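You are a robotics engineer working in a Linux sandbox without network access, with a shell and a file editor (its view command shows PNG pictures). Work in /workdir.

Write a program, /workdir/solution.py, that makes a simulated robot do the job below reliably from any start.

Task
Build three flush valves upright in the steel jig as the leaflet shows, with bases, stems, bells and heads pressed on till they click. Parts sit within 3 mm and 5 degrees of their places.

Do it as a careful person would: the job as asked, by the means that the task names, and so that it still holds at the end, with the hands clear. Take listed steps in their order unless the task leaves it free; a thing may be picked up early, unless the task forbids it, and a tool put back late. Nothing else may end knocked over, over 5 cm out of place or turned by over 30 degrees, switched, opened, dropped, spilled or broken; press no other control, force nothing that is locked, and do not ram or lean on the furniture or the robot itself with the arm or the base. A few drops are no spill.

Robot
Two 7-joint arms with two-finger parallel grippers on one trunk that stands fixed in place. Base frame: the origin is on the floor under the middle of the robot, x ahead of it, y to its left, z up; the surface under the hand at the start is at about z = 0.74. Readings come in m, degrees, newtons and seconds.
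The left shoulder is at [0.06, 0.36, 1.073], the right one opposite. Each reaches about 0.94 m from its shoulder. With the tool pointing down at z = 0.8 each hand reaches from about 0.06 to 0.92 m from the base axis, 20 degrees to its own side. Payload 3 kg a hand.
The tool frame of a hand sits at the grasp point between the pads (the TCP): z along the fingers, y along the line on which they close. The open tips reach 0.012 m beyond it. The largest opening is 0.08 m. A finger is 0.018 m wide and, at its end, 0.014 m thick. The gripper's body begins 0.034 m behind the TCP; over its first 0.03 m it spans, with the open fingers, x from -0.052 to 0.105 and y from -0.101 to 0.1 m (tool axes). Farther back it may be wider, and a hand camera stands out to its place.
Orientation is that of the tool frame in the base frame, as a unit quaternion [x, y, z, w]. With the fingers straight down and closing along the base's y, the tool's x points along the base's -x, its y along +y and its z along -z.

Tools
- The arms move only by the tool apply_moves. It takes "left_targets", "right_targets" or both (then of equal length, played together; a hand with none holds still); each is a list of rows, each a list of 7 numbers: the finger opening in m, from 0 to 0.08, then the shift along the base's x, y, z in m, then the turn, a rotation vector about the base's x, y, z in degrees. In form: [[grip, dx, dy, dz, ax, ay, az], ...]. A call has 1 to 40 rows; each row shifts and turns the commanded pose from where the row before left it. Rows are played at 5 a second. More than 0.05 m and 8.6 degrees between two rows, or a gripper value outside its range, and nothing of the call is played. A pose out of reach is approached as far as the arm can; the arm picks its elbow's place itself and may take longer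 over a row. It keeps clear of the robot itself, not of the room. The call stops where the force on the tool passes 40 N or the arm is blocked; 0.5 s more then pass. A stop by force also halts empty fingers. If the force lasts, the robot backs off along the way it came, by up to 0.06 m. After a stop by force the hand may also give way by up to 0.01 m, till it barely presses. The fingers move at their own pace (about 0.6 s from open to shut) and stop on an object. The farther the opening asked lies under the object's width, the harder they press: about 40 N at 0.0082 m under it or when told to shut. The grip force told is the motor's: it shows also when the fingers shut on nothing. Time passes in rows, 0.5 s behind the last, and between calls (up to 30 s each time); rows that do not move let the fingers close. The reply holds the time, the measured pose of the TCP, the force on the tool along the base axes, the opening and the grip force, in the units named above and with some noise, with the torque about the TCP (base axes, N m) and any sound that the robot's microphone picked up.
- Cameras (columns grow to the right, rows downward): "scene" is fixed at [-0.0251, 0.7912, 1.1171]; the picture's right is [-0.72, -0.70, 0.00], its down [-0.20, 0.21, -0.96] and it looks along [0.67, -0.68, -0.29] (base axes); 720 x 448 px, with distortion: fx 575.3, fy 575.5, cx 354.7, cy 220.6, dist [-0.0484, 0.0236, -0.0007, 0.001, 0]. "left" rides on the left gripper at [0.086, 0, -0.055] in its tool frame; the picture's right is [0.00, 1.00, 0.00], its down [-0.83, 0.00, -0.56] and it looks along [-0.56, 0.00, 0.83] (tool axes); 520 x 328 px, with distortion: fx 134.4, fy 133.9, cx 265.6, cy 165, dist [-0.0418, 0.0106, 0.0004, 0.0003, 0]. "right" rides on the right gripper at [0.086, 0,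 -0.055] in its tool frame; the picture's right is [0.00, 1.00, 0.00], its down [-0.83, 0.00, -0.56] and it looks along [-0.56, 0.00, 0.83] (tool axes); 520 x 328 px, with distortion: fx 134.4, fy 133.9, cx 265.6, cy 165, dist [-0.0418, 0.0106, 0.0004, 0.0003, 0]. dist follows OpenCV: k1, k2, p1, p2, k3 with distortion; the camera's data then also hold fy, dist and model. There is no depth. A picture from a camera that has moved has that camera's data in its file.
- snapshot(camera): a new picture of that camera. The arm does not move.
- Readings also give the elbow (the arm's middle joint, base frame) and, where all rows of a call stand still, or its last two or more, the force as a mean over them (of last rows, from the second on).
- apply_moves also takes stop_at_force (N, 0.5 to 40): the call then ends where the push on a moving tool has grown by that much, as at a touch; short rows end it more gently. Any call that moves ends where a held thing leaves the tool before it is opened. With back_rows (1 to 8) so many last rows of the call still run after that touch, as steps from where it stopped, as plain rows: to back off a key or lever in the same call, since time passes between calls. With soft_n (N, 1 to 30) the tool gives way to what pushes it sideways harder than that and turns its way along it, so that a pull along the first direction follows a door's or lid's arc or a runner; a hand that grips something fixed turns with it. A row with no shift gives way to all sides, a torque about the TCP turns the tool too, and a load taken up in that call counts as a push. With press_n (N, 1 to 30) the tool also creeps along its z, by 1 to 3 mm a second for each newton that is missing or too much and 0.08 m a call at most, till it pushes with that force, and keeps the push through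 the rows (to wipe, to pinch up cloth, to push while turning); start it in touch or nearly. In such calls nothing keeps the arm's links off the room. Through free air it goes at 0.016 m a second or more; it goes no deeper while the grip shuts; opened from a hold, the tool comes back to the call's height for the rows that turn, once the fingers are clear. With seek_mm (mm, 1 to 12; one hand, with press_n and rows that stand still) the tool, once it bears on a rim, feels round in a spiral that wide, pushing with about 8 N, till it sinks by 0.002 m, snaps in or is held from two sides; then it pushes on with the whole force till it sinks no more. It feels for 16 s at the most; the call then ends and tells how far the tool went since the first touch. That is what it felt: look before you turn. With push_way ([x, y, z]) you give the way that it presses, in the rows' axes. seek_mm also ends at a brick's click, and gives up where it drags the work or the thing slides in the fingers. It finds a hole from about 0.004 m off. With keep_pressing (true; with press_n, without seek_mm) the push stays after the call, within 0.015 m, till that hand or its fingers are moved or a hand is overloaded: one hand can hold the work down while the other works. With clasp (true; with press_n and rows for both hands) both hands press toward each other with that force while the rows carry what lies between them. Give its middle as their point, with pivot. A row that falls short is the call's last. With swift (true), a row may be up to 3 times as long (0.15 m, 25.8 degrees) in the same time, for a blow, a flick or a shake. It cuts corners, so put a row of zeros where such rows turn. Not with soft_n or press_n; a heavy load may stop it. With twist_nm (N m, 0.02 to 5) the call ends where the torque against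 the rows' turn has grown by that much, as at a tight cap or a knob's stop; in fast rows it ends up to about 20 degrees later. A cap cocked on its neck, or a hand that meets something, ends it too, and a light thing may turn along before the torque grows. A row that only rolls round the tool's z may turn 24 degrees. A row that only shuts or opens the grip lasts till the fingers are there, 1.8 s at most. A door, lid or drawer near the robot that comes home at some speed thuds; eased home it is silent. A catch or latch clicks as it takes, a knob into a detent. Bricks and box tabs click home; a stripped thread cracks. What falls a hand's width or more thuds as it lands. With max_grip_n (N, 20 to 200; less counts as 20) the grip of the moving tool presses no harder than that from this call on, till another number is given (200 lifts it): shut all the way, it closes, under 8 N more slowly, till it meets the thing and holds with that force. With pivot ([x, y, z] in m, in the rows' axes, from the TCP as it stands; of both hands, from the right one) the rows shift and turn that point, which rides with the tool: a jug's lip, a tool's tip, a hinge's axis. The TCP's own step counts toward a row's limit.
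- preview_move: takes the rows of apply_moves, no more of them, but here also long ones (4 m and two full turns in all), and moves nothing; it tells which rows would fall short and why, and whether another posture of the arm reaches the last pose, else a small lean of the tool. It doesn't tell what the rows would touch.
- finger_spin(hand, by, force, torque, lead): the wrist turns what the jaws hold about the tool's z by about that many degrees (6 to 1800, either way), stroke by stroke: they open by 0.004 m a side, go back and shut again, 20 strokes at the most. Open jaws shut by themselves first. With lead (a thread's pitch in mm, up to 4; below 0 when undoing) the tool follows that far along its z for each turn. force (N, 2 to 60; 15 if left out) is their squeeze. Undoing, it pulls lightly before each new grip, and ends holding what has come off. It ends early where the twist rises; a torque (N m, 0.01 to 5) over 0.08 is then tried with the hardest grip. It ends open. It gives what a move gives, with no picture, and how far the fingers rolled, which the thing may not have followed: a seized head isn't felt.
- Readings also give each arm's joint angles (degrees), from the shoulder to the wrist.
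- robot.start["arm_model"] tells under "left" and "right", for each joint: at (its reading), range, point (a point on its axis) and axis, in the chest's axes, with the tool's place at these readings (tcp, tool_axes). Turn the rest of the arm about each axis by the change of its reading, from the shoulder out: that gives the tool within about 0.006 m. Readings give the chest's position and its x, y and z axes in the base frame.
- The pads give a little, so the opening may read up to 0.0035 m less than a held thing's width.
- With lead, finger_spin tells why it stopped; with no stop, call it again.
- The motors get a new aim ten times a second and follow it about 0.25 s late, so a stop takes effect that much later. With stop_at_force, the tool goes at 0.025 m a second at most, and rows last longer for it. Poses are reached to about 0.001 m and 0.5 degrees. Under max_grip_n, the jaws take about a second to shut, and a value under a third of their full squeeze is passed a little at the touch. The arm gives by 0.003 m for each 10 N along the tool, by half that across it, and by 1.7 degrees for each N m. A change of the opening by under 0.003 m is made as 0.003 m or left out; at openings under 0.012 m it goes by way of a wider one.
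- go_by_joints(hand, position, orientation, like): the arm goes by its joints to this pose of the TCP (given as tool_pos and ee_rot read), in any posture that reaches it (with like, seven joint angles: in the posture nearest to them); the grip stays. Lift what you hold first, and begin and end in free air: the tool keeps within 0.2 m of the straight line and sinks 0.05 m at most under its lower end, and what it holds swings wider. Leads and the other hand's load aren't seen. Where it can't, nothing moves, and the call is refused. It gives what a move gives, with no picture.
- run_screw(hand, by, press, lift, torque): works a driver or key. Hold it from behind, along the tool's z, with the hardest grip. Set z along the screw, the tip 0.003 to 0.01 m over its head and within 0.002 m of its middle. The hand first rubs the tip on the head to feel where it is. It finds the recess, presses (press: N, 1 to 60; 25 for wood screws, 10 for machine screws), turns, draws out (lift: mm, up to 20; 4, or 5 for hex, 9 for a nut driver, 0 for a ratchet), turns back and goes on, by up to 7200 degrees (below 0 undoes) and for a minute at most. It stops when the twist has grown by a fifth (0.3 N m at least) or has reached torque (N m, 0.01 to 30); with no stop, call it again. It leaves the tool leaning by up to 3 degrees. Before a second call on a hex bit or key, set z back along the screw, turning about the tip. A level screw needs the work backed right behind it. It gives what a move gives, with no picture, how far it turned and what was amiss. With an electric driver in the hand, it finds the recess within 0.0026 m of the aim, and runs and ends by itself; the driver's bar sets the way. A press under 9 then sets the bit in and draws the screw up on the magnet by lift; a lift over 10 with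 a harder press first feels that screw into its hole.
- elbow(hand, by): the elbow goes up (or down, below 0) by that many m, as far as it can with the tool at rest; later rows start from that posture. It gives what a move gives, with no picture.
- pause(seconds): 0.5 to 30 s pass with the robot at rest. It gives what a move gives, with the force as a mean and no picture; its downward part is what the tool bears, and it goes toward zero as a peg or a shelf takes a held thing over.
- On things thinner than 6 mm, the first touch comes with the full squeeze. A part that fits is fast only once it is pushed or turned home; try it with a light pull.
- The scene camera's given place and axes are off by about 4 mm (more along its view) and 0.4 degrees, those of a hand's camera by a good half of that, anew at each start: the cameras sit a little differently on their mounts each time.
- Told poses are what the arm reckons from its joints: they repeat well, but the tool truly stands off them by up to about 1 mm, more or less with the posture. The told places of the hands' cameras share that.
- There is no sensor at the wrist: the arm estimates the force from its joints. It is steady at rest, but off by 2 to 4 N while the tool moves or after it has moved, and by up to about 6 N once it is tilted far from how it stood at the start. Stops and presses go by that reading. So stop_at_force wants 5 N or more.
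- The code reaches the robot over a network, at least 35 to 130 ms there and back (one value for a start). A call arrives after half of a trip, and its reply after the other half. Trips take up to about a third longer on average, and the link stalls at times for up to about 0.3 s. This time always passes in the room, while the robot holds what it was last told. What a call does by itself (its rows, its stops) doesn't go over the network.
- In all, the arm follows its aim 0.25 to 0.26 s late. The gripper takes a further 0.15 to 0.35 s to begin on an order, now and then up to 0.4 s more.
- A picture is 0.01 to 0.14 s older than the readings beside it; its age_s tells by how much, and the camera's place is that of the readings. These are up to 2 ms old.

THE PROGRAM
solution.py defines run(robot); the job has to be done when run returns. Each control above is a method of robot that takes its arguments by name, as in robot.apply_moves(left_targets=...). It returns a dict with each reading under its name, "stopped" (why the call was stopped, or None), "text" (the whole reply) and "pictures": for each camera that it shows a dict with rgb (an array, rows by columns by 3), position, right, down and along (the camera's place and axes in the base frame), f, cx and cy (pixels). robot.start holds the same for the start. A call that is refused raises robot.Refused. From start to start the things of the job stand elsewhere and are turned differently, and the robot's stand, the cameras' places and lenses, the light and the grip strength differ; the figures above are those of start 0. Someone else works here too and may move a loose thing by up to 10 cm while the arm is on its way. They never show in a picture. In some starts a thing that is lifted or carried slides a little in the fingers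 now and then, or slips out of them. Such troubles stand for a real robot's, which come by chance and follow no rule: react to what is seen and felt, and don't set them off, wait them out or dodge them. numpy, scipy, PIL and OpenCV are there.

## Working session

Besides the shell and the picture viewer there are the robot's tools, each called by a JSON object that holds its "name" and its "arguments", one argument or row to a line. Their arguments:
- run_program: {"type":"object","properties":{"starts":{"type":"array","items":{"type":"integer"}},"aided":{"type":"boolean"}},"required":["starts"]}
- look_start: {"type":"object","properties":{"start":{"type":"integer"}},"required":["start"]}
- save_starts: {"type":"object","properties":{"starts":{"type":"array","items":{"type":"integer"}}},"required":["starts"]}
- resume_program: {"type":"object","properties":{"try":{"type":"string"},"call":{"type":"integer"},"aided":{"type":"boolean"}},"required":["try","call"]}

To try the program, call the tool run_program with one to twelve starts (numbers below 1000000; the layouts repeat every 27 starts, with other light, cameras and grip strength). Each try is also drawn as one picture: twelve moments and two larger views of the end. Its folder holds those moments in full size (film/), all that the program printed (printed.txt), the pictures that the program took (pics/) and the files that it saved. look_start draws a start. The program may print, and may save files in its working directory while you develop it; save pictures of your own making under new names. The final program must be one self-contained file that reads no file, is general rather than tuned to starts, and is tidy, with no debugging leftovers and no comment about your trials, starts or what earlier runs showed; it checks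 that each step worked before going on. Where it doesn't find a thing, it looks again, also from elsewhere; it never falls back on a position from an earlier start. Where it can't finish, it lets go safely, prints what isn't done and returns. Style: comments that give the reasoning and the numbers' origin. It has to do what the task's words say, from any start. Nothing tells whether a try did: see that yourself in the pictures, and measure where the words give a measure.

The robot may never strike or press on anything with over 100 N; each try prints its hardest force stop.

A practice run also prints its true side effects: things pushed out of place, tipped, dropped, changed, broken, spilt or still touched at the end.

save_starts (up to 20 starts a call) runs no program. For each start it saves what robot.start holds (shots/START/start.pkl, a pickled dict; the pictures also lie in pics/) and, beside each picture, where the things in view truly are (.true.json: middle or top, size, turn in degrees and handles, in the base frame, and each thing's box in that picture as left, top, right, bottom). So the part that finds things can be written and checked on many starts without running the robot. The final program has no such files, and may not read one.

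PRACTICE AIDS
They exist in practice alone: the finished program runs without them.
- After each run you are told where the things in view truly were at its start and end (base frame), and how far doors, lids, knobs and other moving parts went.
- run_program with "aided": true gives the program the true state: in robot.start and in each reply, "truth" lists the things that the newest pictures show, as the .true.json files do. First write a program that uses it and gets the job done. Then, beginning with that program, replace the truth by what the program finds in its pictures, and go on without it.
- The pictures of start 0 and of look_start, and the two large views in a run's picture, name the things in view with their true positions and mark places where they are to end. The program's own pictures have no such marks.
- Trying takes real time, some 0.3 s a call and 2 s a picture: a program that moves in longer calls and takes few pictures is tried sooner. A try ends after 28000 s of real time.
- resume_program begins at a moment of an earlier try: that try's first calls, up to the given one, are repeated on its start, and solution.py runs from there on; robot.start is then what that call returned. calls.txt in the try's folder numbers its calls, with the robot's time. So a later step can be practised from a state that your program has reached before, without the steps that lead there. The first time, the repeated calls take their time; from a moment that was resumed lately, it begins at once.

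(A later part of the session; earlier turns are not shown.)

```bash
cd /workdir && cat src/d_view.py src/e_fit.py
```

```text
# ---------------------------------------------------------------- pictures

class Mount:
    """What is learnt about one camera: how it really sits, and which hue the bench has in its pictures."""

    def __init__(self, mm, degrees):
        self.doubt = doubt_of([mm] * 3, [degrees] * 3)
        self.error = np.zeros(6)
        self.bench = []


def twist(d):
    return pose(d[:3], Rotation.from_rotvec(d[3:]).as_matrix())


class View:
    """One picture, with the place it was taken from. `gap` is the finger opening, for a camera on a hand."""

    def __init__(self, picture, mount, gap=None):
        self.mount = mount
        axes = np.array([picture[k] for k in ("right", "down", "along")]).T
        self.told = pose(picture["position"], Rotation.from_matrix(axes).as_matrix())
        self.focal = np.array([picture["f"], picture.get("fy", picture["f"])])
        self.centre = np.array([picture["cx"], picture["cy"]])
        self.dist = picture.get("dist", np.zeros(5))
        self.rgb = np.asarray(picture["rgb"])
        self.open = np.zeros(self.rgb.shape[:2], np.uint8)
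        self.open[3:-3, 3:-3] = 1
        if gap is not None:
            self.blank_hand(gap)
        # This mix of the colours ignores shade, is the same for the green bench and the blue mats, and 0.12 higher for grey.
        self.hue = np.log(cv2.GaussianBlur(self.rgb.astype(np.float32), (0, 0), 0.8) + 4) @ np.float32([0.95, -0.63, -0.32])
        green = (self.rgb[::4, ::4] @ [-1.0, 2.0, -1.0])[self.open[::4, ::4] > 0]
        mount.bench.append(np.median(self.hue[::4, ::4][self.open[::4, ::4] > 0][green >= np.percentile(green, 92)]))

    def blank_hand(self, gap):
        """Leave out the palm, which fills the picture's lower edge, and the fingers."""
        self.open[int(self.centre[1] + 0.72 * self.focal[1]):] = 0
        for block in fingers(gap):
            hull = cv2.convexHull(self.lens(carry(inv(CAMERA), block.corners)).astype(np.int32))
            cv2.fillConvexPoly(self.open, hull, 0)
            cv2.polylines(self.open, [hull], True, 0, 9)

    @property
    def pose(self):
        return self.told @ twist(self.mount.error)

    @property
    def eye(self):
        return pos(self.pose)

    def lens(self, q):
        """Pixels of points given in the camera's frame."""
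        depth = np.maximum(q[..., 2], 1e-3)
        x, y = q[..., 0] / depth, q[..., 1] / depth
        k1, k2, p1, p2, k3 = self.dist
        r = np.minimum(x * x + y * y, 6)
        g = 1 + r * (k1 + r * (k2 + r * k3))
        return np.stack([x * g + 2 * p1 * x * y + p2 * (r + 2 * x * x), y * g + 2 * p2 * x * y + p1 * (r + 2 * y * y)], -1) * self.focal + self.centre

    def project(self, points):
        """Points in the camera's frame, their pixels, the flat index of these, and whether the picture shows them."""
        T = self.pose
        q = (points - pos(T)) @ rot(T)
        pixels = self.lens(q)
        rows, columns = self.open.shape
        index = (np.clip(pixels[..., 1], 0, rows - 1) + 0.5).astype(int) * columns + (np.clip(pixels[..., 0], 0, columns - 1) + 0.5).astype(int)
        return q, pixels, index, (q[..., 2] > 0.02) & (self.open.ravel()[index] > 0)

    def across(self, q, pixels, tangents):
        """The direction in the picture that crosses each edge."""
        t = unit(self.lens(q + 1e-4 * tangents @ rot(self.pose)) - pixels)
        return np.stack([-t[..., 1], t[..., 0]], -1)

    def edges(self):
        """Edge strength at twice the resolution, as a vector of twice the edge's angle, in units of the grain.

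        Projected on an expected direction, such vectors give zero on average for clutter and noise."""
        image = np.sqrt(self.rgb.astype(np.float32) + 6)
        image = cv2.GaussianBlur(cv2.resize(image, None, fx=2, fy=2, interpolation=cv2.INTER_CUBIC), (0, 0), 0.9)
        gx, gy = cv2.Sobel(image, -1, 1, 0, scale=0.25), cv2.Sobel(image, -1, 0, 1, scale=0.25)
        vectors = cv2.GaussianBlur(np.dstack([(gx * gx - gy * gy).sum(2), 2 * (gx * gy).sum(2)]), (0, 0), 0.7)
        size = np.sqrt(np.hypot(vectors[..., 0], vectors[..., 1])) + 1e-6
        return vectors / (size * (2 * np.percentile(size[::4, ::4], 30) + 0.06))[..., None]

    def rough_edges(self):
        """The same, with all clear edges alike and smeared over a few pixels, for searching."""
        level = self.edges / (3 + norm(self.edges))[..., None]
        return cv2.GaussianBlur(cv2.resize(level, None, fx=0.5, fy=0.5, interpolation=cv2.INTER_AREA), (0, 0), 1.5).reshape(-1, 2)

    def inland(self):
        """For each pixel, how far it is from the nearest one that shows bare bench or mat."""
        bare = cv2.medianBlur(((self.hue < np.median(self.mount.bench) + 0.055) & (self.open > 0)).astype(np.uint8), 3)
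        _, labels, stats, _ = cv2.connectedComponentsWithStats(bare)
        bare[stats[labels, cv2.CC_STAT_AREA] < 300] = 0             # glimpses through a bore or a loop
        return cv2.distanceTransform(1 - bare, cv2.DIST_L2, 5).ravel()

    def room(self, points):
        """Radius of the largest ball at each point that would cover no bare bench; infinite where the point isn't shown."""
        q, _, index, shown = self.project(points)
        return np.where(shown, self.inland[index] * q[..., 2] / self.focal[0], np.inf)

    def measure(self, points, tangents, reach):
        """For each model edge: how many pixels off the picture has it, how strong it is, and how a shift would move it."""
        q, pixels, _, shown = self.project(points)
        n = self.across(q, pixels, tangents)
        scale = self.focal[0] / np.maximum(q[:, 2], 0.02)
        width = np.clip(reach * scale, 1.5, 9)
        steps = np.linspace(-1, 1, 19)
        taps = (2 * (pixels[:, None] + (width[:, None] * steps)[..., None] * n[:, None]) + 0.5).astype(np.float32)
        response = np.einsum("nkc,nc->nk", cv2.remap(self.edges, taps, None, cv2.INTER_CUBIC), doubled(n))
        before, here, after = response[:, :-2], response[:, 1:-1], response[:, 2:]
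        peaks = np.where((here >= before) & (here > after), np.maximum(here, 0), 0)
        i, k = np.arange(len(q)), np.argmax(peaks / (peaks + 4) * np.exp(-steps[1:-1] ** 2), 1)
        a, b, c = before[i, k], here[i, k], after[i, k]
        offset = width * (steps[k + 1] + (a - c) / np.minimum(a - 2 * b + c, -1e-6) / 18 * (peaks[i, k] > 0))
        slope = scale[:, None] * np.column_stack([n, -dot(n, q[:, :2]) * scale / self.focal[0]])
        return offset, peaks[i, k] * shown, slope, q, width


def doubled(n):
    return np.stack([n[..., 0] ** 2 - n[..., 1] ** 2, 2 * n[..., 0] * n[..., 1]], -1)


CAMERA = pose([0.086, 0, -0.055], frame([-0.56, 0, 0.83], Y))       # in the tool's frame, from the task


def fingers(gap):
    """Pad, shank and root of both fingers, as boxes in the tool's frame."""
    g = gap / 2 / MM
    spans = [(9, g, g + 14, -10, 12), (10, g + 4, g + 23, -21, -10), (11, g + 2, g + 27, -37, -21)]
    return [Block((-x, min(s * a, s * b), z0), (x, max(s * a, s * b), z1)) for x, a, b, z0, z1 in spans for s in (-1, 1)]
# ---------------------------------------------------------------- fitting shapes to pictures

def doubt_of(shifts, turns, axes=np.eye(3)):
    """How far a fit may stray, in mm and degrees along these axes, as the stiffness of a spring that holds it."""
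    frames = block_diag(axes, axes)
    return frames @ np.diag(np.r_[np.multiply(shifts, MM), np.radians(turns)] ** -2.0) @ frames.T


FREE = doubt_of((20, 20, 20), (17, 17, 17))
STANDING = doubt_of((50, 50, 0.01), (0.001, 0.001, 12))


def visible_edges(thing, views, others=(), thin=1):
    """For each view that shows the thing: the view, and the unhidden edge points and tangents in the thing's frame."""
    eyes = np.array([view.eye for view in views])
    points, tangents, normals, faces = thing.shape.outline(thing.local(eyes), [view.focal[0] for view in views], thin)
    for view, p, face in zip(views, points, faces):
        face &= view.project(carry(thing.pose, p))[3]
    which = np.nonzero(faces)
    starts, seen = carry(thing.pose, points[which] + 1.2 * MM * normals[which]), np.ones(len(which[0]), bool)
    for other in [thing] + [o for o in others if o is not thing]:
        seen[seen] = ~other.hides(starts[seen], eyes[which[0][seen]])
    faces[which] = seen
    return [(view, p[f], t[f]) for view, p, t, f in zip(views, points, tangents, faces) if f.sum() > 5]


def fit(things, views, others=(), reaches=(8, 4, 2), doubt=FREE, mounts=(), thin=1):
    """Move the things (and the cameras on these mounts) till their edges lie on those in the pictures.

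    Each stage looks for edges within its reach in mm and takes a few robust Gauss-Newton steps."""
    count = 6 * (len(things) + len(mounts))
    slot = {id(x): slice(6 * i, 6 * i + 6) for i, x in enumerate([*things, *mounts])}
    stiffness = block_diag(*np.broadcast_to(doubt, (len(things), 6, 6)), *[m.doubt for m in mounts])
    state = np.concatenate([np.zeros(6)] * len(things) + [m.error for m in mounts])
    for reach in reaches:
        edges = [visible_edges(thing, views, others, thin) for thing in things]
        for _ in range(3):
            H, b = stiffness.copy(), -stiffness @ state
            for thing, seen in zip(things, edges):
                for view, points, tangents in seen:
                    points = carry(thing.pose, points)
                    offset, strength, slope, q, width = view.measure(points, tangents @ rot(thing.pose).T, reach * MM)
                    J = np.zeros((len(q), count))
                    g = slope @ rot(view.pose).T
                    J[:, slot[id(thing)]] = np.hstack([g, np.cross(points - thing.middle, g)])
                    if id(view.mount) in slot:
                        J[:, slot[id(view.mount)]] = -np.hstack([slope, np.cross(q, slope)])
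                    # An edge is good to half a pixel and the model to 0.7 mm; neighbouring points err alike.
                    variance = 4 * (0.25 + (0.7 * MM * norm(slope)) ** 2)
                    weight = strength ** 2 / (strength ** 2 + 4) / (1 + (offset / (0.35 * width)) ** 2) ** 2 / variance
                    H += J.T @ (J * weight[:, None])
                    b += J.T @ (weight * offset)
            for thing in things:
                if thing.shape.round:           # the pictures say nothing about a spin about its own axis
                    spin = np.r_[0, 0, 0, axis(thing.pose)]
                    H[slot[id(thing)], slot[id(thing)]] += 1e8 * np.outer(spin, spin)
            step = np.linalg.solve(H, b)
            state += step
            for thing in things:
                thing.pose = pose(thing.middle) @ twist(step[slot[id(thing)]]) @ pose(-thing.middle) @ thing.pose
            for mount in mounts:
                mount.error = state[slot[id(mount)]].copy()
    for thing, seen in zip(things, edges):
        thing.support, thing.seen = support(thing, seen)


def support(thing, edges):
    """The share of a thing's visible edges that the pictures bear out, and how many points that rests on."""
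    hits = [np.zeros(0)]
    for view, points, tangents in edges:
        offset, strength, slope, _, _ = view.measure(carry(thing.pose, points), tangents @ rot(thing.pose).T, 2 * MM)
        hits.append(strength ** 2 / (strength ** 2 + 1.5) * np.exp(-0.5 * offset ** 2 / (0.4 + (0.6 * MM * norm(slope)) ** 2)))
    hits = np.concatenate(hits)
    return hits.sum() / (len(hits) + 10), len(hits)


def scan(shape, poses, views, thin=3):
    """A rough score for each of many poses: how well the shape's outline agrees with the pictures' edges."""
    total, count = np.zeros(len(poses)), np.full(len(poses), 30.0)
    for view, i in itertools.product(views, range(0, len(poses), 500)):
        T = poses[i:i + 500]
        points, tangents, _, faces = shape.outline(carry(inv(T), view.eye[None])[:, 0], view.focal[0], thin)
        which = np.nonzero(faces)
        q, pixels, index, shown = view.project(carry(T, points)[which])
        n = view.across(q, pixels, (tangents @ np.swapaxes(rot(T), 1, 2))[which])
        total[i:i + 500] += np.bincount(which[0], dot(view.rough_edges[index], doubled(n)) * shown, len(T))
        count[i:i + 500] += np.bincount(which[0], shown, len(T))
    return total / count
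```

```bash
cd /workdir && cat src/f_find.py src/g_grasp.py src/k_chain.py
```

```text
# ---------------------------------------------------------------- finding things

def grid(centre, half, step):
    """Points of a level grid about a centre."""
    x, y = np.meshgrid(*[np.arange(-h, h + step / 2, step) for h in np.broadcast_to(half, 2)])
    return np.column_stack([x.ravel(), y.ravel(), 0 * x.ravel()]) + [centre[0], centre[1], 0]


def nearest(views, point, count):
    """The views that show a point in the most detail."""
    shown = [view for view in views if view.project(point[None])[3][0]]
    return sorted(shown, key=lambda view: norm(view.eye - point) / view.focal[0])[:count]


def find_furniture(shape, centre, half, yaws, views, known=()):
    """The best place for something that stands flat on the bench, within `half` of the centre."""
    poses = pose(grid(centre, half, 0.008)[:, None] + TABLE * Z, turn(Z, yaws)).reshape(-1, 4, 4)
    best = poses[np.argsort(-scan(shape, poses, views))[:40]]
    tries = []
    while len(best) and len(tries) < 3:
        tries.append(Thing(shape, best[0]))
        fit(tries[-1:], views, known, (8, 6, 4, 2), STANDING)
        best = best[norm(pos(best) - pos(best[0])) > 0.02]
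    return max(tries, key=lambda thing: thing.support)


def room(points, views):
    """Radius of the largest ball at each point that covers no bare bench; one picture may err."""
    return np.sort([view.room(points) for view in views], 0)[1]


def misfit(points, radius, views, known):
    """How badly a ball at each point suits the outlines in the pictures; infinite where it can't be at all."""
    free = room(points, views)
    bad = np.where((free >= radius - 9 * MM) & (free < np.inf), np.minimum(np.abs(free - radius), 0.008), np.inf)
    for thing in known:
        alive = np.flatnonzero(bad < np.inf)
        bad[alive[thing.distance(points[alive], 0.035, False) < radius - 11 * MM]] = np.inf
    return bad


def possible_poses(kind, spots, views, known):
    """Resting poses at these spots whose core lies inside the outlines in the pictures, the snuggest first."""
    found, costs = [], []
    for rest in kind.rests:
        core = carry(rest, kind.core[:, :3])
        at = spots[misfit(spots + core[0], kind.core[0, 3], views, known) < np.inf]
        reach = 0 if kind.round and abs(rest[2, 2]) > 0.999 else norm(core[:, :2]).max()
        if reach:
            # A part's thickest place has the most room around; the rim of some large blind area has not.
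            around = np.max([room(at + core[0] + 0.012 * way, views) for way in (X, -X, Y, -Y)], 0)
            at = at[np.argsort(around - room(at + core[0], views))[:200]]
        turns = turn(Z, np.linspace(0, 360, int(2 * np.pi * reach / 0.009) + 1, endpoint=False))
        i, k = np.divmod(np.arange(len(at) * len(turns)), len(turns))
        cost = misfit(at + core[0], kind.core[0, 3], views, ())[i]
        for ball, radius in zip(core[1:], kind.core[1:, 3]):
            cost += misfit(at[i] + (turns @ ball)[k], radius, views, known)
            i, k, cost = (a[cost < np.inf] for a in (i, k, cost))
        found.append(pose(at[i], turns[k]) @ rest)
        costs.append(cost)
    return np.concatenate(found)[np.argsort(np.concatenate(costs))]


def overlap(a, b):
    """Whether two things claim the same place."""
    inside = b.distance(carry(a.pose, a.shape.edges[::3, 0]), solid=True) < -4 * MM
    return isinstance(b.shape, Kind) and (inside.mean() > 0.15 or norm(a.middle - b.middle) < 0.012)


def colour_suits(thing, views):
    """Seals are orange and washers dark; their round outlines alone are too much like other rings."""
    points = carry(thing.pose, thing.shape.core[:, :3])
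    sights = [(view, view.project(points)) for view in views]
    hue = np.concatenate([view.hue.ravel()[index[shown]] - np.median(view.mount.bench) for view, (_, _, index, shown) in sights])
    light = np.concatenate([view.rgb.reshape(-1, 3)[index[shown], 1] / np.percentile(view.rgb[::8, ::8, 1], 70) for view, (_, _, index, shown) in sights])
    if thing.shape is SEAL:
        return np.mean(hue > 0.5) > 0.4
    return thing.shape is not WASHER or np.mean((light < 0.6) & (hue < 0.5)) > 0.4


def apart(kind, poses, T):
    """How far each pose is from T, measured at the part's ends."""
    half = max(kind.high[1], kind.high[2] / 2)
    marks = np.array([[0, 0, -half], [0, 0, half], [0 if kind.round else kind.high[0], 0, 0]]) + kind.middle[2] * Z
    return norm(carry(poses, marks) - carry(T, marks)).max(-1)


def distinct(kind, poses, count, gap):
    """The first poses of a list that are not near an earlier one."""
    kept = []
    while len(poses) and len(kept) < count:
        kept.append(poses[0])
        poses = poses[apart(kind, poses, poses[0]) > gap]
    return np.array(kept)


def polish(kind, poses, views, spreads=(4, 3, 2, 1.5)):
    """Jolt each pose about and keep what scores best. The poses come back best first."""
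    rng, scale = np.random.default_rng(0), np.array([1, 1, 0.5, *np.array([0.5, 0.5, 1]) / kind.radius]) * MM
    for spread in spreads:
        jolts = rng.normal(size=(20, 6)) * scale * spread
        jolts[0] = 0
        middles = carry(poses, kind.middle[None])
        turns = Rotation.from_rotvec(jolts[:, 3:]).as_matrix() @ rot(poses)[:, None]
        tries = pose(middles + jolts[:, :3] - turns @ kind.middle, turns)
        scores = scan(kind, tries.reshape(-1, 4, 4), views).reshape(len(poses), -1)
        poses = tries[np.arange(len(poses)), scores.argmax(1)]
    return poses[np.argsort(-scores.max(1))]


def best_fits(kind, poses, count, views, known):
    """Up to `count` well-supported parts, found one after the other from rough poses."""
    poses, found = poses[np.argsort(-scan(kind, poses, views, 5))], []
    for _ in range(count + 3):
        if not len(poses) or sum(thing.support > 0.58 for thing in found) >= count:
            break
        rough = distinct(kind, poses, 30, 0.006 + 0.06 * kind.radius)
        tries = [Thing(kind, T) for T in distinct(kind, polish(kind, rough, views), 7, 0.003 + 0.1 * kind.radius)]
        for thing in tries:
            fit([thing], nearest(views, thing.middle, 8), known + found, (5, 4, 3, 2))
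        sound = [t for t in tries if t.support > 0.3 and colour_suits(t, views) and not any(overlap(t, other) for other in known + found)]
        best = max(sound, key=lambda thing: thing.support, default=None)
        found += [best] if best else []
        for thing in [best] if best else tries:
            poses = poses[np.mean(thing.distance(carry(poses, kind.core[:, :3])) < 6 * MM, 1) < 0.3]
    found.sort(key=lambda thing: -thing.support)
    return found[:count]


def find_parts(kind, count, spots, views, known):
    return best_fits(kind, possible_poses(kind, spots, views, known)[:15000], count, views, known)


def find_perched(kind, poses, views, known):
    """The part, if it is near one of these poses in a seat."""
    tries = [Thing(kind, T) for T in distinct(kind, poses[np.argsort(-scan(kind, poses, views))], 4, 0.005)]
    for thing in tries:
        fit([thing], views, known, (5, 4, 3, 2))
    return sorted((thing for thing in tries if colour_suits(thing, views)), key=lambda thing: -thing.support)[:1]


def find_in_hand(held, tool, view, known):
    """The pose of a held part. It may have slid or turned in the plane of the pads."""
    kind, steps = held.shape, np.arange(-24, 25, 3.0)
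    slides = np.array([(x, 0, z) for x in steps for z in steps]) * MM
    poses = (tool @ pose(slides[:, None], turn(Y, steps)) @ held.pose).reshape(-1, 4, 4)
    tries = [Thing(kind, T) for T in [tool @ held.pose, *distinct(kind, poses[np.argsort(-scan(kind, poses, [view]))], 4, 0.005)]]
    for thing in tries:
        fit([thing], [view], known, (5, 4, 3, 2, 2), doubt_of((4, 0.7, 4), (1, 4, 1), rot(tool)))
    note("tries", tries)
    return max(tries, key=lambda thing: thing.support + 0.06 * (thing is tries[0]))
# ---------------------------------------------------------------- the hand and its grasps

def balls(xs, ys, zs, radius):
    return [(*centre, radius) for centre in itertools.product(xs, ys, zs)]


# The gripper without its fingers as balls (x, y, z, radius in mm, tool axes): palm, sides, camera, its strut, wrist.
PALM = np.array(balls((-11, 11), np.linspace(-93, 93, 15), [-44], 8) + balls([0], np.linspace(-79, 79, 9), [-60], 22)
                + balls([0], np.linspace(-76, 76, 7), [-86], 27) + balls((-13, 13), (-95, 95), (-60, -80, -100), 9)
                + balls([-36], [0], (-61, -73), 18) + [(94, 0, -68, 20), (75, 0, -82, 13), (57, 0, -91, 12), (40, 0, -97, 12)]
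                + [(0, -95, -120, 16), (0, 58, -133, 34)] + balls([0], [0], (-130, -165, -200), 48)) * MM
FINGER = np.array(balls((-4.5, 4.5), (4.5, 9.5), (7.5, -3), 4.5) + [(0, 13, -15, 10), (0, 15, -28, 12)]) * MM
PALM_GAP = 3 * MM                               # kept between the gripper's body and anything else


def hand_balls(gap):
    """The whole gripper at an opening, or at each of many."""
    finger = FINGER + np.multiply.outer(gap, [0, 0.5, 0, 0])[..., None, :]
    palm = np.broadcast_to(PALM + [0, 0, 0, PALM_GAP], np.shape(gap) + PALM.shape)
    return np.concatenate([palm, finger, finger * [1, -1, 1, 1]], -2)


def moved(T, spheres):
    """Balls carried by poses."""
    centres = carry(T, spheres[..., :3])
    return np.concatenate([centres, np.broadcast_to(spheres[..., 3:], centres.shape[:-1] + (1,))], -1)


def grasp(width, height, pitch, cost, short=0, spin=0, x=0, play=18, roll=0):
    """The tool in a part's frame. Pitch 0 comes from the top; above 0 the camera is on the side of the foot.

    The TCP stays `short` mm before the point (x, 0, height), so that the palm clears a thick part."""
    R = turn(Z, spin) @ turn(Y, -pitch) @ DOWN @ turn(Z, roll)
    return pose((np.array([x, 0, height]) - short * R[:, 2]) * MM, R), width * MM, cost, min((width + play) * MM, OPEN)


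def both(*pitches):
    return sorted({sign * pitch for pitch in pitches for sign in (-1, 1)})


def grasp_table(kind, grasps):
    """Those of the grasps that keep the palm off the part itself."""
    T, width, cost, opening = map(np.array, zip(*grasps))
    palm = moved(T, PALM)
    free = (kind.distance(palm[..., :3], True) - palm[..., 3]).min(1) > 2 * MM
    return SimpleNamespace(pose=T[free], width=width[free], cost=cost[free], opening=opening[free])


GRASPS = {kind: grasp_table(kind, grasps) for kind, grasps in {
    # Flat parts are pinched by the rim with the very tips, so that they can be let go close above their seats.
    WASHER: [grasp(64, 13, 0, 0)] + [grasp(64, 0.5, p, 1.5, 12) for p in both(25)],
    SEAL: [grasp(58, 10.5, 0, 0), grasp(58, 12.7, 0, 1)] + [grasp(58, -1.5, p, 1.5, 12) for p in both(25)],
    # A base is held by its top ring, the fingers against the flange; by its tail only to lay it over.
    BASE: [grasp(67, 86.5, 0, 0, play=7)] + [grasp(67, 85, p, 2, 4) for p in both(90)] + [grasp(67, 85, p, 2.5, 7) for p in both(78)]
          + [grasp(46, 22, p, 4) for p in both(120, 140, 160)],
    STEM: [grasp(24, 214, 0, 0.2)]
          + [grasp(24, h, p, 0.3 + abs(h - 115) / 130 + short / 12, short) for h in range(102, 230, 18) for short in (1, 6)
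             for p in both(30, 45, 60, 75, 90, 105, 120, 135)]
          + [grasp(54, h, p, 0.3 + (short - 2) / 8, short) for h in (44, 58, 72) for short in (2, 8) for p in both(45, 60, 75, 90, 105, 120, 135)]
          + [grasp(61, 56, 90, 2, 27, play=14, roll=roll) for roll in (-90, 90)],       # by the float's end faces, to fetch it from afar
    BELL: [grasp(67, 94, p, abs(p) / 100) for p in both(0, 20, 40)]
          + [grasp(67, h, p, abs(h - 75) / 100, 6) for h in (45, 60, 75, 88) for p in both(60, 67, 75, 82, 90, 105, 120)],
    # A head is held by its sleeve beside the loop; one that lies on its side, across sleeve and loop.
    HEAD: [grasp(31, 17, p, abs(p) / 60 + abs(s) / 60, 0, s + flip) for p in both(0, 20, 40, 140) for s in both(0, 30) for flip in (0, 180)]
          + [grasp(63, 14.5, p, 2, 4, s, 16) for p in both(60, 75, 90, 110, 135) for s in (-90, 90)],
}.items()}


class World:
    """Everything that a hand must keep clear of."""

    def __init__(self):
        self.things, self.arms, self.floor, self.wall = [Thing(BODY, pose(TABLE * Z))], [], TABLE, np.inf

    def without(self, *things):
        other = copy.copy(self)
        other.things = [thing for thing in self.things if thing not in things]
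        return other

    def including(self, *things):
        other = copy.copy(self)
        other.things = self.things + list(things)
        return other

    def clearance(self, spheres, own=None):
        """Least distance of each set of balls (..., n, 4) from the bench, the wall, the things and the other arm."""
        points, radii = spheres[..., :3].reshape(-1, 3), spheres[..., 3].ravel()
        d = np.minimum(points[:, 2] - self.floor, self.wall - points[:, 0])
        squares = dot(points, points)
        bodies = [(t.middle, t.shape.radius, t) for t in self.things] + [(*arm.bounds(), arm) for arm in self.arms if arm is not own]
        for middle, radius, body in bodies:
            near = np.flatnonzero(squares - points @ (2 * middle) + middle @ middle < (radius + radii + 0.04) ** 2)
            if len(near):
                d[near] = np.minimum(d[near], body.distance(points[near], radii[near] + 0.04))
        return np.minimum((d - radii).reshape(spheres.shape[:-1]).min(-1), 0.04)
# ---------------------------------------------------------------- kinematics

class Chain:
    """Kinematics of one arm, for many postures at once."""

    def __init__(self, model, chest):
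        self.zero = np.radians(model["at"])
        self.low, self.high = np.radians(model["range"]).T
        self.low[3] = np.radians(27)                # here the arm is stretched; the elbow must not pass over
        self.points = np.array(model["point"]) + chest
        self.axes = unit(np.array(model["axis"]))
        self.tool = pose(np.array(model["tcp"]) + chest, Rotation.from_matrix(np.array(model["tool_axes"]).T).as_matrix())
        self.skew = np.cross(np.eye(3), self.axes[:, None])

        # A stock of ordinary postures over the bench, to start solutions from.
        q = np.random.default_rng(0).uniform(*np.radians([[-100, -70, -100, 32, -145, -15, 0], [100, 85, 100, 160, 145, 160, 0]]), (150000, 7))
        T, points, _ = self.forward(q)
        keep = (pos(T)[:, 0] > 0.2) & (np.abs(pos(T)[:, 2] - 1) < 0.32) & (axis(T)[:, 2] < 0.3) & (points[:, 3:5, 2].min(1) > 0.84)
        self.stock, self.stock_poses, self.index = q[keep], T[keep], cKDTree(self.features(T[keep]))

    @staticmethod
    def features(T):
        return np.hstack([pos(T) - 0.2 * axis(T), 0.2 * axis(T)])

    def forward(self, q):
        """Tool poses, and a point and the axis of each joint."""
        R, t = np.tile(np.eye(3), (len(q), 1, 1)), np.zeros((len(q), 3))
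        points, axes = [], []
        for p, a, K, d in zip(self.points, self.axes, self.skew, (q - self.zero).T):
            points.append(R @ p + t)
            axes.append(R @ a)
            R = R @ (np.eye(3) + np.sin(d)[:, None, None] * K + (1 - np.cos(d))[:, None, None] * (K @ K))
            t = points[-1] - R @ p
        return pose(t, R) @ self.tool, np.stack(points, 1), np.stack(axes, 1)

    def links(self, q):
        """Balls along the forearm and the wrist."""
        T, points, axes = self.forward(q)
        elbow, wrist, side = points[:, 3], points[:, 4], 0.07 * axes[:, 5]
        centres = [elbow + f * (wrist - elbow) for f in (0, 0.25, 0.5, 0.75, 1)] + [wrist + side, wrist - side, pos(T) - 0.22 * axis(T)]
        radii = np.broadcast_to([[0.09], [0.075], [0.075], [0.08], [0.07], [0.06], [0.06], [0.06]], (len(q), 8, 1))
        return np.concatenate([np.stack(centres, 1), radii], 2)

    def strain(self, q):
        """Cost of postures: joints near their limits, and a twisted arm."""
        margins = np.degrees(np.minimum(q - self.low, self.high - q))
        return 3 * np.exp(-margins / [12, 12, 12, 7, 12, 12, 12]).sum(-1) + 0.12 * np.abs(q[..., [0, 2, 4]]).sum(-1)

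    def solve(self, T, q, rounds=5, centre=0.0):
        """Damped least squares from the postures q. `centre` spends the spare joint on keeping off the limits."""
        q, room = np.array(q), np.radians([9, 9, 9, 4, 9, 9, 9])
        for i in range(rounds + 1):
            now, points, axes = self.forward(q)
            error = np.hstack([pos(T) - pos(now), 0.3 * rotvec(rot(T) @ np.swapaxes(rot(now), 1, 2))])
            if i == rounds:
                return q, norm(error) < 0.001
            J = np.concatenate([np.cross(axes, pos(now)[:, None] - points), 0.3 * axes], 2)
            free = np.where((q <= self.low + room) | (q >= self.high - room), 0.1, 1.0)
            pull = centre * (i < rounds - 4) * (np.exp(3 * (self.low - q)) - np.exp(3 * (q - self.high)))
            A = np.swapaxes(J, 1, 2) @ (J * free[..., None]) + 1e-4 * np.eye(6)
            miss = error - np.einsum("nji,nj->ni", J, pull)
            step = free * np.einsum("nji,ni->nj", J, np.linalg.solve(A, miss[..., None])[..., 0]) + pull
            step *= np.minimum(1, 0.5 / np.maximum(np.abs(step).max(1), 1e-9))[:, None]
            q = np.clip(q + step, self.low + room, self.high - room)

    def postures(self, T, tries=4):
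        """A few postures for each pose, and which of them reach it."""
        k = self.index.query(self.features(T), tries)[1].ravel()
        T, q, near = np.repeat(T, tries, 0), self.stock[k], self.stock_poses[k]
        roll = np.arctan2(dot(axis(T, 0), axis(near, 1)), dot(axis(T, 0), axis(near, 0))) * np.sign(self.axes[6] @ axis(self.tool))
        middle = (self.low[6] + self.high[6]) / 2
        q[:, 6] = (roll - middle + np.pi) % (2 * np.pi) + middle - np.pi
        q, reached = self.solve(T, q, 10, 0.3)
        return q.reshape(-1, tries, 7), reached.reshape(-1, tries)

    def follow(self, paths, q):
        """The postures that rows along the paths (n, steps) lead to, and how far along each the arm gets."""
        track, reached = [], []
        for T in np.swapaxes(paths, 0, 1):
            q, ok = self.solve(T, q, 3)
            track.append(q)
            reached.append(ok)
        return np.stack(track, 1), np.logical_and.accumulate(np.stack(reached, 1), 1)
```

```bash
cd /workdir && cat src/l_plan.py src/m_arm.py
```

```text
# ---------------------------------------------------------------- planning

FREE_AIR = 0.025                                # clearance for the fast moves by joints
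SPINS = turn(Z, np.arange(0, 360, 10))
ELBOW_ROOM = Shape("elbow room", [Turned([0, 0, 170, 0, 170, 200, 0, 200])], 50)


def tightness(clearance):
    return 2 * np.clip(1 - clearance / 0.014, 0, 1) ** 2


def best_postures(arm, world, T, tries=4):
    """The easiest collision-free posture for each pose, and its cost; infinite where there is none."""
    q, reached = arm.postures(T, tries)
    cost = np.full(reached.shape, np.inf)
    free = world.clearance(arm.links(q[reached]), arm)
    cost[reached] = np.where(free > 0.008, arm.strain(q[reached]) + tightness(free / 2), np.inf)
    return q[np.arange(len(T)), cost.argmin(1)], cost.min(1)


def holds(arm, world, kind, place, table=None):
    """All ways for the open hand to stand around a part at a place, the cheapest first. `world` is without the part."""
    table = table or GRASPS[kind]
    spins = pose(np.zeros(3), SPINS if kind.round else SPINS[:1])
    number = np.repeat(np.arange(len(table.pose)), len(spins))
    T = (place @ spins @ table.pose[:, None]).reshape(-1, 4, 4)
    keep = (axis(T)[:, 2] < 0.1) & (norm(pos(T) - 0.21 * axis(T) - arm.points[0]) < 0.81) & (moved(T, PALM[-12:])[..., 2].min(1) > TABLE + 0.015)
    number, T = number[keep], T[keep]
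    hand = moved(T, hand_balls(table.opening)[number])
    palm, fingers = world.clearance(hand[:, :len(PALM)], arm), world.clearance(hand[:, len(PALM):], arm)
    keep = (palm > 0) & (fingers > 0.2 * MM)
    if not keep.any():
        return []
    number, T = number[keep], T[keep]
    q, cost = best_postures(arm, world, T)
    cost += (tightness(palm) + 0.5 * tightness(2 * fingers))[keep] + table.cost[number] / 2
    return [Hold(arm, world, Thing(kind, place), table, number[i], T[i], q[i], cost[i]) for i in np.argsort(cost) if cost[i] < np.inf]


class Hold:
    """The hand around a part, with its ways from there into free air."""

    def __init__(self, arm, world, part, table, number, T, q, cost):
        self.arm, self.world, self.part, self.number, self.pose, self.q, self.cost = arm, world, part, number, T, q, cost
        self.width, self.opening, self.grip = table.width[number], table.opening[number], inv(T) @ part.pose

    def empty(self):
        """The open hand comes and goes above the part's top, so that it clears the part even if that has been moved."""
        top = min(TABLE + 0.15, (moved(self.part.pose, self.part.shape.skin) @ [0, 0, 1, 1]).max() + 0.03)
        return way_out(self.arm, self.world.including(self.part), self.pose, self.q, self.opening, empty_leads(self.pose), over=top)

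    def lifting(self):
        return way_out(self.arm, self.world, self.pose, self.q, self.width, loaded_leads(self.pose, self.part.pose), self.load)

    def lowering(self):
        return way_out(self.arm, self.world, self.pose, self.q, self.width, [[0.02 * Z]], self.load, snug=True)

    @property
    def load(self):
        return moved(self.grip, self.part.shape.skin)

    @property
    def to_take(self):
        """The cost with the ways in and out; infinite where one is barred."""
        return self.cost + self.empty.cost + self.lifting.cost if self.empty and self.lifting else np.inf

    @property
    def to_put(self):
        return self.cost + self.empty.cost + self.lowering.cost if self.empty and self.lowering else np.inf


def way_out(arm, world, T, q, gap, leads, load=None, snug=False, over=TABLE):
    """The cheapest way from a tool pose into free air: along one of the leads, then straight up, if possible to `over`.

    `load` are the balls of a held part, which may not get deeper into anything than it starts, unless it is `snug` in a seat."""
    best, lowest = None, (moved(T, hand_balls(gap)) @ [0, 0, 1, -1]).min()
    for rank, lead in enumerate(leads):
        corners = np.cumsum([np.zeros(3), *lead, 0.3 * Z], 0)
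        shifts = np.vstack([np.zeros(3)] + [np.linspace(a, b, int(norm(b - a) / 0.013) + 2)[1:] for a, b in zip(corners, corners[1:])])
        path = shifted(T, shifts)
        hand = world.clearance(moved(path, hand_balls(gap)), arm)
        part = hand if load is None else world.clearance(moved(path, load), arm)
        sound = (hand > min(hand[0], MM) - 0.7 * MM) & (snug | (part > min(part[0], 0) - 2.5 * MM))
        past_lead = np.arange(len(path)) >= np.argmin(norm(shifts - corners[-2]))
        free = np.where(np.logical_and.accumulate(sound) & past_lead, np.minimum(hand, part), -1)
        low = 0.02 * np.maximum(over - lowest - shifts[:, 2], 0)
        count = 1 + np.argmax(np.minimum(free, FREE_AIR + 3 * MM) - low)
        if free[count - 1] < 0.012:
            continue
        track, reached = (a[0] for a in arm.follow(path[None, :count], q[None]))
        links = world.clearance(arm.links(track), arm)
        free = np.where(reached & np.logical_and.accumulate(links > 0.005), np.minimum(free[:count], links), -1)
        end = np.argmax(np.minimum(free, FREE_AIR) - low[:count])
        if free[end] < 0.012:
            continue
        cost = 0.4 * rank + 0.5 * tightness(hand[min(3, end):end + 1].min()) + tightness(free[end] / 2) + arm.strain(track[:end + 1]).max() - arm.strain(q)
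        if best is None or cost < best.cost:
            turning = [shifted(T, c) for c in corners[1:-1] if norm(c - shifts[end]) > 1e-6]
            best = SimpleNamespace(poses=turning + [path[end]], q=track[end], cost=cost)
        if best.cost < 0.4 * (rank + 1):
            break
    return best


def empty_leads(T):
    """Open fingers slide off a part along their own length, or slanting upward."""
    slant = unit(Z - dot(Z, axis(T, 1)) * axis(T, 1))
    return [[-0.06 * axis(T)], [0.06 * unit(slant - axis(T))], [0.06 * slant], [-0.11 * axis(T)]]


def loaded_leads(T, place):
    """A part is lifted straight up; one that lies under or against something is first drawn out."""
    level = unit(axis(place) * [1, 1, 0])
    if norm(axis(place)[:2]) < 0.15:
        return [[0.02 * Z]]
    across = np.cross(Z, level)
    return [[0.02 * Z], [0.05 * unit(Z - axis(T))]] + [[0.008 * Z, length * way] for length in (0.06, 0.13) for way in (-level, level, across, -across)]


def route(arm, world, start, goal, load):
    """Postures from start to goal with free joint moves between them, staying low; None if there are none."""
    def free(q):
        return np.minimum(world.clearance(moved(arm.forward(q)[0], load), arm), world.clearance(arm.links(q), arm))

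    need = min(FREE_AIR, free(np.array([start, goal])).min() - 2 * MM)

    def passable(a, b):
        return free(np.linspace(a, b, int(np.abs(b - a).max() / 0.03) + 2)).min() >= need

    def raised(q, heights):
        path = shifted(arm.forward(q[None])[0][0], np.outer(np.arange(1, 15) * 0.025, Z))
        track, reached = (a[0] for a in arm.follow(path[None], q[None]))
        return [(0, q)] + [(i, track[i - 1]) for i in heights if reached[i - 1]]

    if passable(start, goal):
        return [goal]
    ups, downs = ([(i, p) for i, p in raised(q, (2, 4, 7, 10, 14)) if not i or passable(q, p)] for q in (start, goal))
    middle = (start + goal) / 2
    hubs = [(0, None)] + [(2 + i + k, q) for k, share in ((0, 0), (2, 0.4), (4, 0.8))
                          for i, q in raised(middle + share * (arm.home - middle) * [0, 1, 0, 1, 0, 0, 0], (4, 8, 14))]
    known = functools.cache(lambda a, b: passable(np.array(a), np.array(b)))
    for (_, up), (_, hub), (_, down) in sorted(itertools.product(ups, hubs, downs), key=lambda c: sum(x[0] for x in c)):
        stops = [tuple(q) for q in (up, hub, down) if q is not None]
        if all(known(a, b) for a, b in zip(stops, stops[1:])):
            return [np.array(q) for q in dict.fromkeys([tuple(start), *stops, tuple(goal)])][1:]
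    return None


def plan_move(picks, places, limit=np.inf):
    """The best pair of holds that takes a part from one place to another with a single grasp, or None."""
    def by_grasp(side):
        groups = {}
        for hold in side:
            groups.setdefault(hold.number, []).append(hold)
        return groups

    places = by_grasp(places)
    options = [(pick.cost + place.cost, 0.15 * np.abs(pick.q - place.q).max(), pick, place)
               for number, group in by_grasp(picks).items() for pick in group[:4] for place in places.get(number, [])[:4]]
    best, tried = None, set()
    for least, swing, pick, place in sorted(options, key=lambda option: sum(option[:2])):
        if least + swing > limit - 0.3 or len(tried) > 80:
            break
        tried |= {pick, place} if pick.to_take < np.inf else {pick}
        if pick.to_take < limit and (cost := pick.to_take + place.to_put + swing) < limit:
            if route(pick.arm, pick.world, pick.lifting.q, place.lowering.q, np.vstack([hand_balls(pick.width), pick.load])):
                best, limit = SimpleNamespace(pick=pick, place=place, cost=cost), cost
    return best


def free_places(kind, world, spots, arm):
    """Ways to put a part down on the bare bench at these spots, the roomiest and handiest first."""
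    turns = turn(Z, np.arange(0, 360, 30))
    poses = (pose(spots[:, None, None], turns[:, None]) @ np.array(kind.lays)).reshape(-1, 4, 4)
    things = world.without()
    things.floor = -np.inf
    body = moved(poses, kind.core)
    within = (body[..., :2] > spots[:, :2].min(0) - 0.01) & (body[..., :2] < spots[:, :2].max(0) + 0.01)
    keep = (things.clearance(body) > 0.015) & within.all((1, 2))
    poses, body = poses[keep], body[keep]
    elbow_room = things.clearance(body * [1, 1, 0, 0] + [0, 0, TABLE + 0.1, 0.06])
    handy = np.abs(norm((body[..., :3].mean(1) - arm.points[0])[:, :2]) - 0.53)
    order = np.argsort(handy - 4 * elbow_room + 0.05 * (1 - axis(poses)[:, 2]))
    return distinct(kind, poses[order], 24, 0.03 + 0.7 * kind.radius)


class Planner:
    """Chooses the next move among the things of a world. The idle arm is taken to be parked."""

    def __init__(self, world, loose, spots):
        self.arms, self.world, self.loose, self.spots = world.arms, world.without(), loose, spots
        self.world.arms = []

    def place_held(self, arm, goals):
        """A hold at the first of the goals that the arm can reach with the part as it now sits in the fingers."""
        table = SimpleNamespace(pose=inv(arm.held.pose)[None], width=[arm.gap], cost=np.zeros(1), opening=np.array([arm.held.opening]))
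        for goal in goals:
            for hold in sorted(holds(arm, self.world, arm.held.shape, goal, table)[:8], key=lambda hold: hold.to_put):
                if hold.to_put < np.inf and route(arm, self.world, arm.q, hold.lowering.q, arm.load()):
                    return hold
        return None

    def direct(self, parts, goal, world=None):
        """The best move of one of these parts straight to the goal."""
        world, best = world or self.world, None
        for arm in self.arms:
            places = holds(arm, world.without(*parts), parts[0].shape, goal) if parts else []
            for part in parts if places else ():
                move = plan_move(holds(arm, world.without(part), part.shape, part.pose), places, best.cost if best else np.inf)
                if move:
                    best, best.part = move, part
        return best

    @staticmethod
    def picks(arm, world, part):
        """Some holds by which the part can be lifted."""
        found = holds(arm, world.without(part), part.shape, part.pose)
        return list(itertools.islice((hold for hold in found[:80] if hold.to_take < np.inf), 25))

    def aside(self, part, goal=None, avoid=()):
        """A move of the part to a free place on the bench: one from which it can go to the goal, if that is given."""
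        around, moves = self.world.without(part), []
        for arm in self.arms:
            picks, count = self.picks(arm, self.world, part), len(moves)
            for place in free_places(part.shape, self.world.including(*avoid), self.spots, arm) if picks else ():
                move = plan_move(picks, holds(arm, around, part.shape, place))
                onward = move and (goal is None or self.direct([Thing(part.shape, place)], goal, around))
                if onward:
                    move.part, move.cost = part, move.cost + (0 if goal is None else onward.cost)
                    moves.append(move)
                    if len(moves) == count + 3:
                        break
        return min(moves, key=lambda move: move.cost, default=None)

    def unblock(self, part):
        """A move that takes a neighbour out of the way of the hand that is to pick up the part."""
        def free(gone):
            return any(self.picks(arm, self.world.without(*gone), part) for arm in self.arms)

        gone = sorted((other for other in self.loose if other is not part and norm(other.middle - part.middle) < 0.3),
                      key=lambda other: -norm(other.middle - part.middle))
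        if not free(gone):
            return None
        for other in list(gone):
            if free(rest := [thing for thing in gone if thing is not other]):
                gone = rest
        around_part = Thing(ELBOW_ROOM, pose(part.middle * [1, 1, 0] + TABLE * Z))
        return next(filter(None, (self.aside(other, avoid=[around_part]) for other in gone[::-1])), None)

    def towards(self, parts, goal):
        """The next move that gets one of the parts nearer to the goal, and whether it arrives."""
        if move := self.direct(parts, goal):
            return move, True
        steps = itertools.chain((self.aside(part, goal) for part in parts), map(self.unblock, parts), map(self.aside, parts))
        return next(filter(None, steps), None), False
# ---------------------------------------------------------------- moving an arm

class Trouble(Exception):
    """A step went wrong; the hand is to be freed and the scene looked at again."""


class Arm(Chain):
    """One arm: its readings, its camera and its moves."""

    def __init__(self, robot, side):
        super().__init__(robot.start["arm_model"][side], np.array(robot.start["chest position"]))
        self.robot, self.side, self.sign = robot, side, 1 if side == "left" else -1
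        self.mount = Mount(2.5, 0.3)
        self.grip, self.held = OPEN, None       # the opening asked for; the held part's shape and pose in the tool's frame
        self.clicks = 0
        self.read(robot.start)
        self.park = pose([0.3, 0.62 * self.sign, 1.16], DOWN)
        q, reached = self.postures(self.park[None], 12)
        self.home = min(q[reached], key=self.strain)

    def read(self, reply):
        def reading(name):
            return np.array(reply[f"{self.side}_{name}"])
        self.pose = pose(reading("tool_pos"), Rotation.from_quat(reading("ee_rot")).as_matrix())
        self.q, self.force = np.radians(reading("joint angles")), reading("wrist_force")
        self.gap, self.squeeze = float(reading("finger_gap")), float(reading("finger_force"))
        self.body = np.vstack([self.links(self.q[None])[0], moved(self.pose, hand_balls(self.gap))])
        return reply

    def bounds(self):
        middle = self.body[:, :3].mean(0)
        return middle, (norm(self.body[:, :3] - middle) + self.body[:, 3]).max()

    def distance(self, points, reach):
        return (cdist(points, self.body[:, :3]) - self.body[:, 3]).min(1)

    def load(self):
        """Balls of the hand and of what it holds, in the tool's frame."""
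        hand = hand_balls(self.gap)
        return np.vstack([hand, moved(self.held.pose, self.held.shape.skin)]) if self.held else hand

    def call(self, control, may_stop=False, **arguments):
        try:
            reply = self.read(control(**arguments))
        except self.robot.Refused as refusal:
            raise Trouble(f"move refused: {refusal}") from None
        self.clicks += bool(re.search(r"heard:.*(snap|click)", reply["text"]))
        stopped = reply["stopped"]
        if self.held and (self.squeeze < 1.5 or self.gap < self.held.width - 0.006):
            name, self.held = self.held.shape.name, None
            raise Trouble(f"the {name} slipped out of the fingers")
        if stopped and not may_stop:
            raise Trouble(f"move stopped: {stopped}")
        return reply

    def rows(self, rows, **options):
        rows = [[float(self.grip), *map(float, row)] for row in rows]
        return self.call(self.robot.apply_moves, **{f"{self.side}_targets": rows}, **options)

    def line(self, T, step=0.02, **options):
        """Straight to a pose, `step` metres a row."""
        shift, turning = pos(T) - pos(self.pose), np.degrees(rotvec(rot(T) @ rot(self.pose).T))
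        count = int(np.clip(np.ceil(max(norm(shift) / step, norm(turning) / 5)), 1, 40))
        return self.rows([np.r_[shift, turning] / count] * count, **options)

    def feel(self, T, newtons=9, step=0.005):
        """Slowly to a pose. Tells whether something stopped the hand on the way."""
        return bool(self.line(T, step, stop_at_force=newtons, may_stop=True)["stopped"])

    def settle(self, T, point=np.zeros(3)):
        """Correct the last millimetre, till a point of the tool's frame is where the pose T has it."""
        for _ in range(3):
            error = carry(T, point[None])[0] - carry(self.pose, point[None])[0]
            if norm(error) < 0.4 * MM:
                break
            self.rows([np.r_[error, 0, 0, 0]])

    def fingers(self, opening):
        self.grip = float(np.clip(opening, 0, OPEN))
        self.rows(np.zeros((2, 6)))

    def hop(self, goal, T=None):
        """One move by joints; split where it would stray or sink more than the robot allows."""
        line = self.forward(np.linspace(self.q, goal, 21))[0]
        p = pos(line)
        if norm(p - np.linspace(p[0], p[-1], 21)).max() > 0.13 or p[:, 2].min() < p[[0, -1], 2].min() - 0.03:
            self.hop((self.q + goal) / 2)
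        T = line[-1] if T is None else T
        self.call(self.robot.go_by_joints, hand=self.side, position=pos(T).tolist(),
                  orientation=Rotation.from_matrix(rot(T)).as_quat().tolist(), like=np.degrees(goal).tolist())

    def travel(self, world, goal, T):
        """Through free air to the tool pose T in the posture `goal`."""
        stops = route(self, world, self.q, goal, self.load())
        if stops is None:
            raise Trouble("no free way for the arm")
        for q in stops[:-1]:
            self.hop(q)
        self.hop(goal, T)

    def look(self):
        return View(self.robot.snapshot(camera=self.side)["pictures"][self.side], self.mount, self.gap)
```

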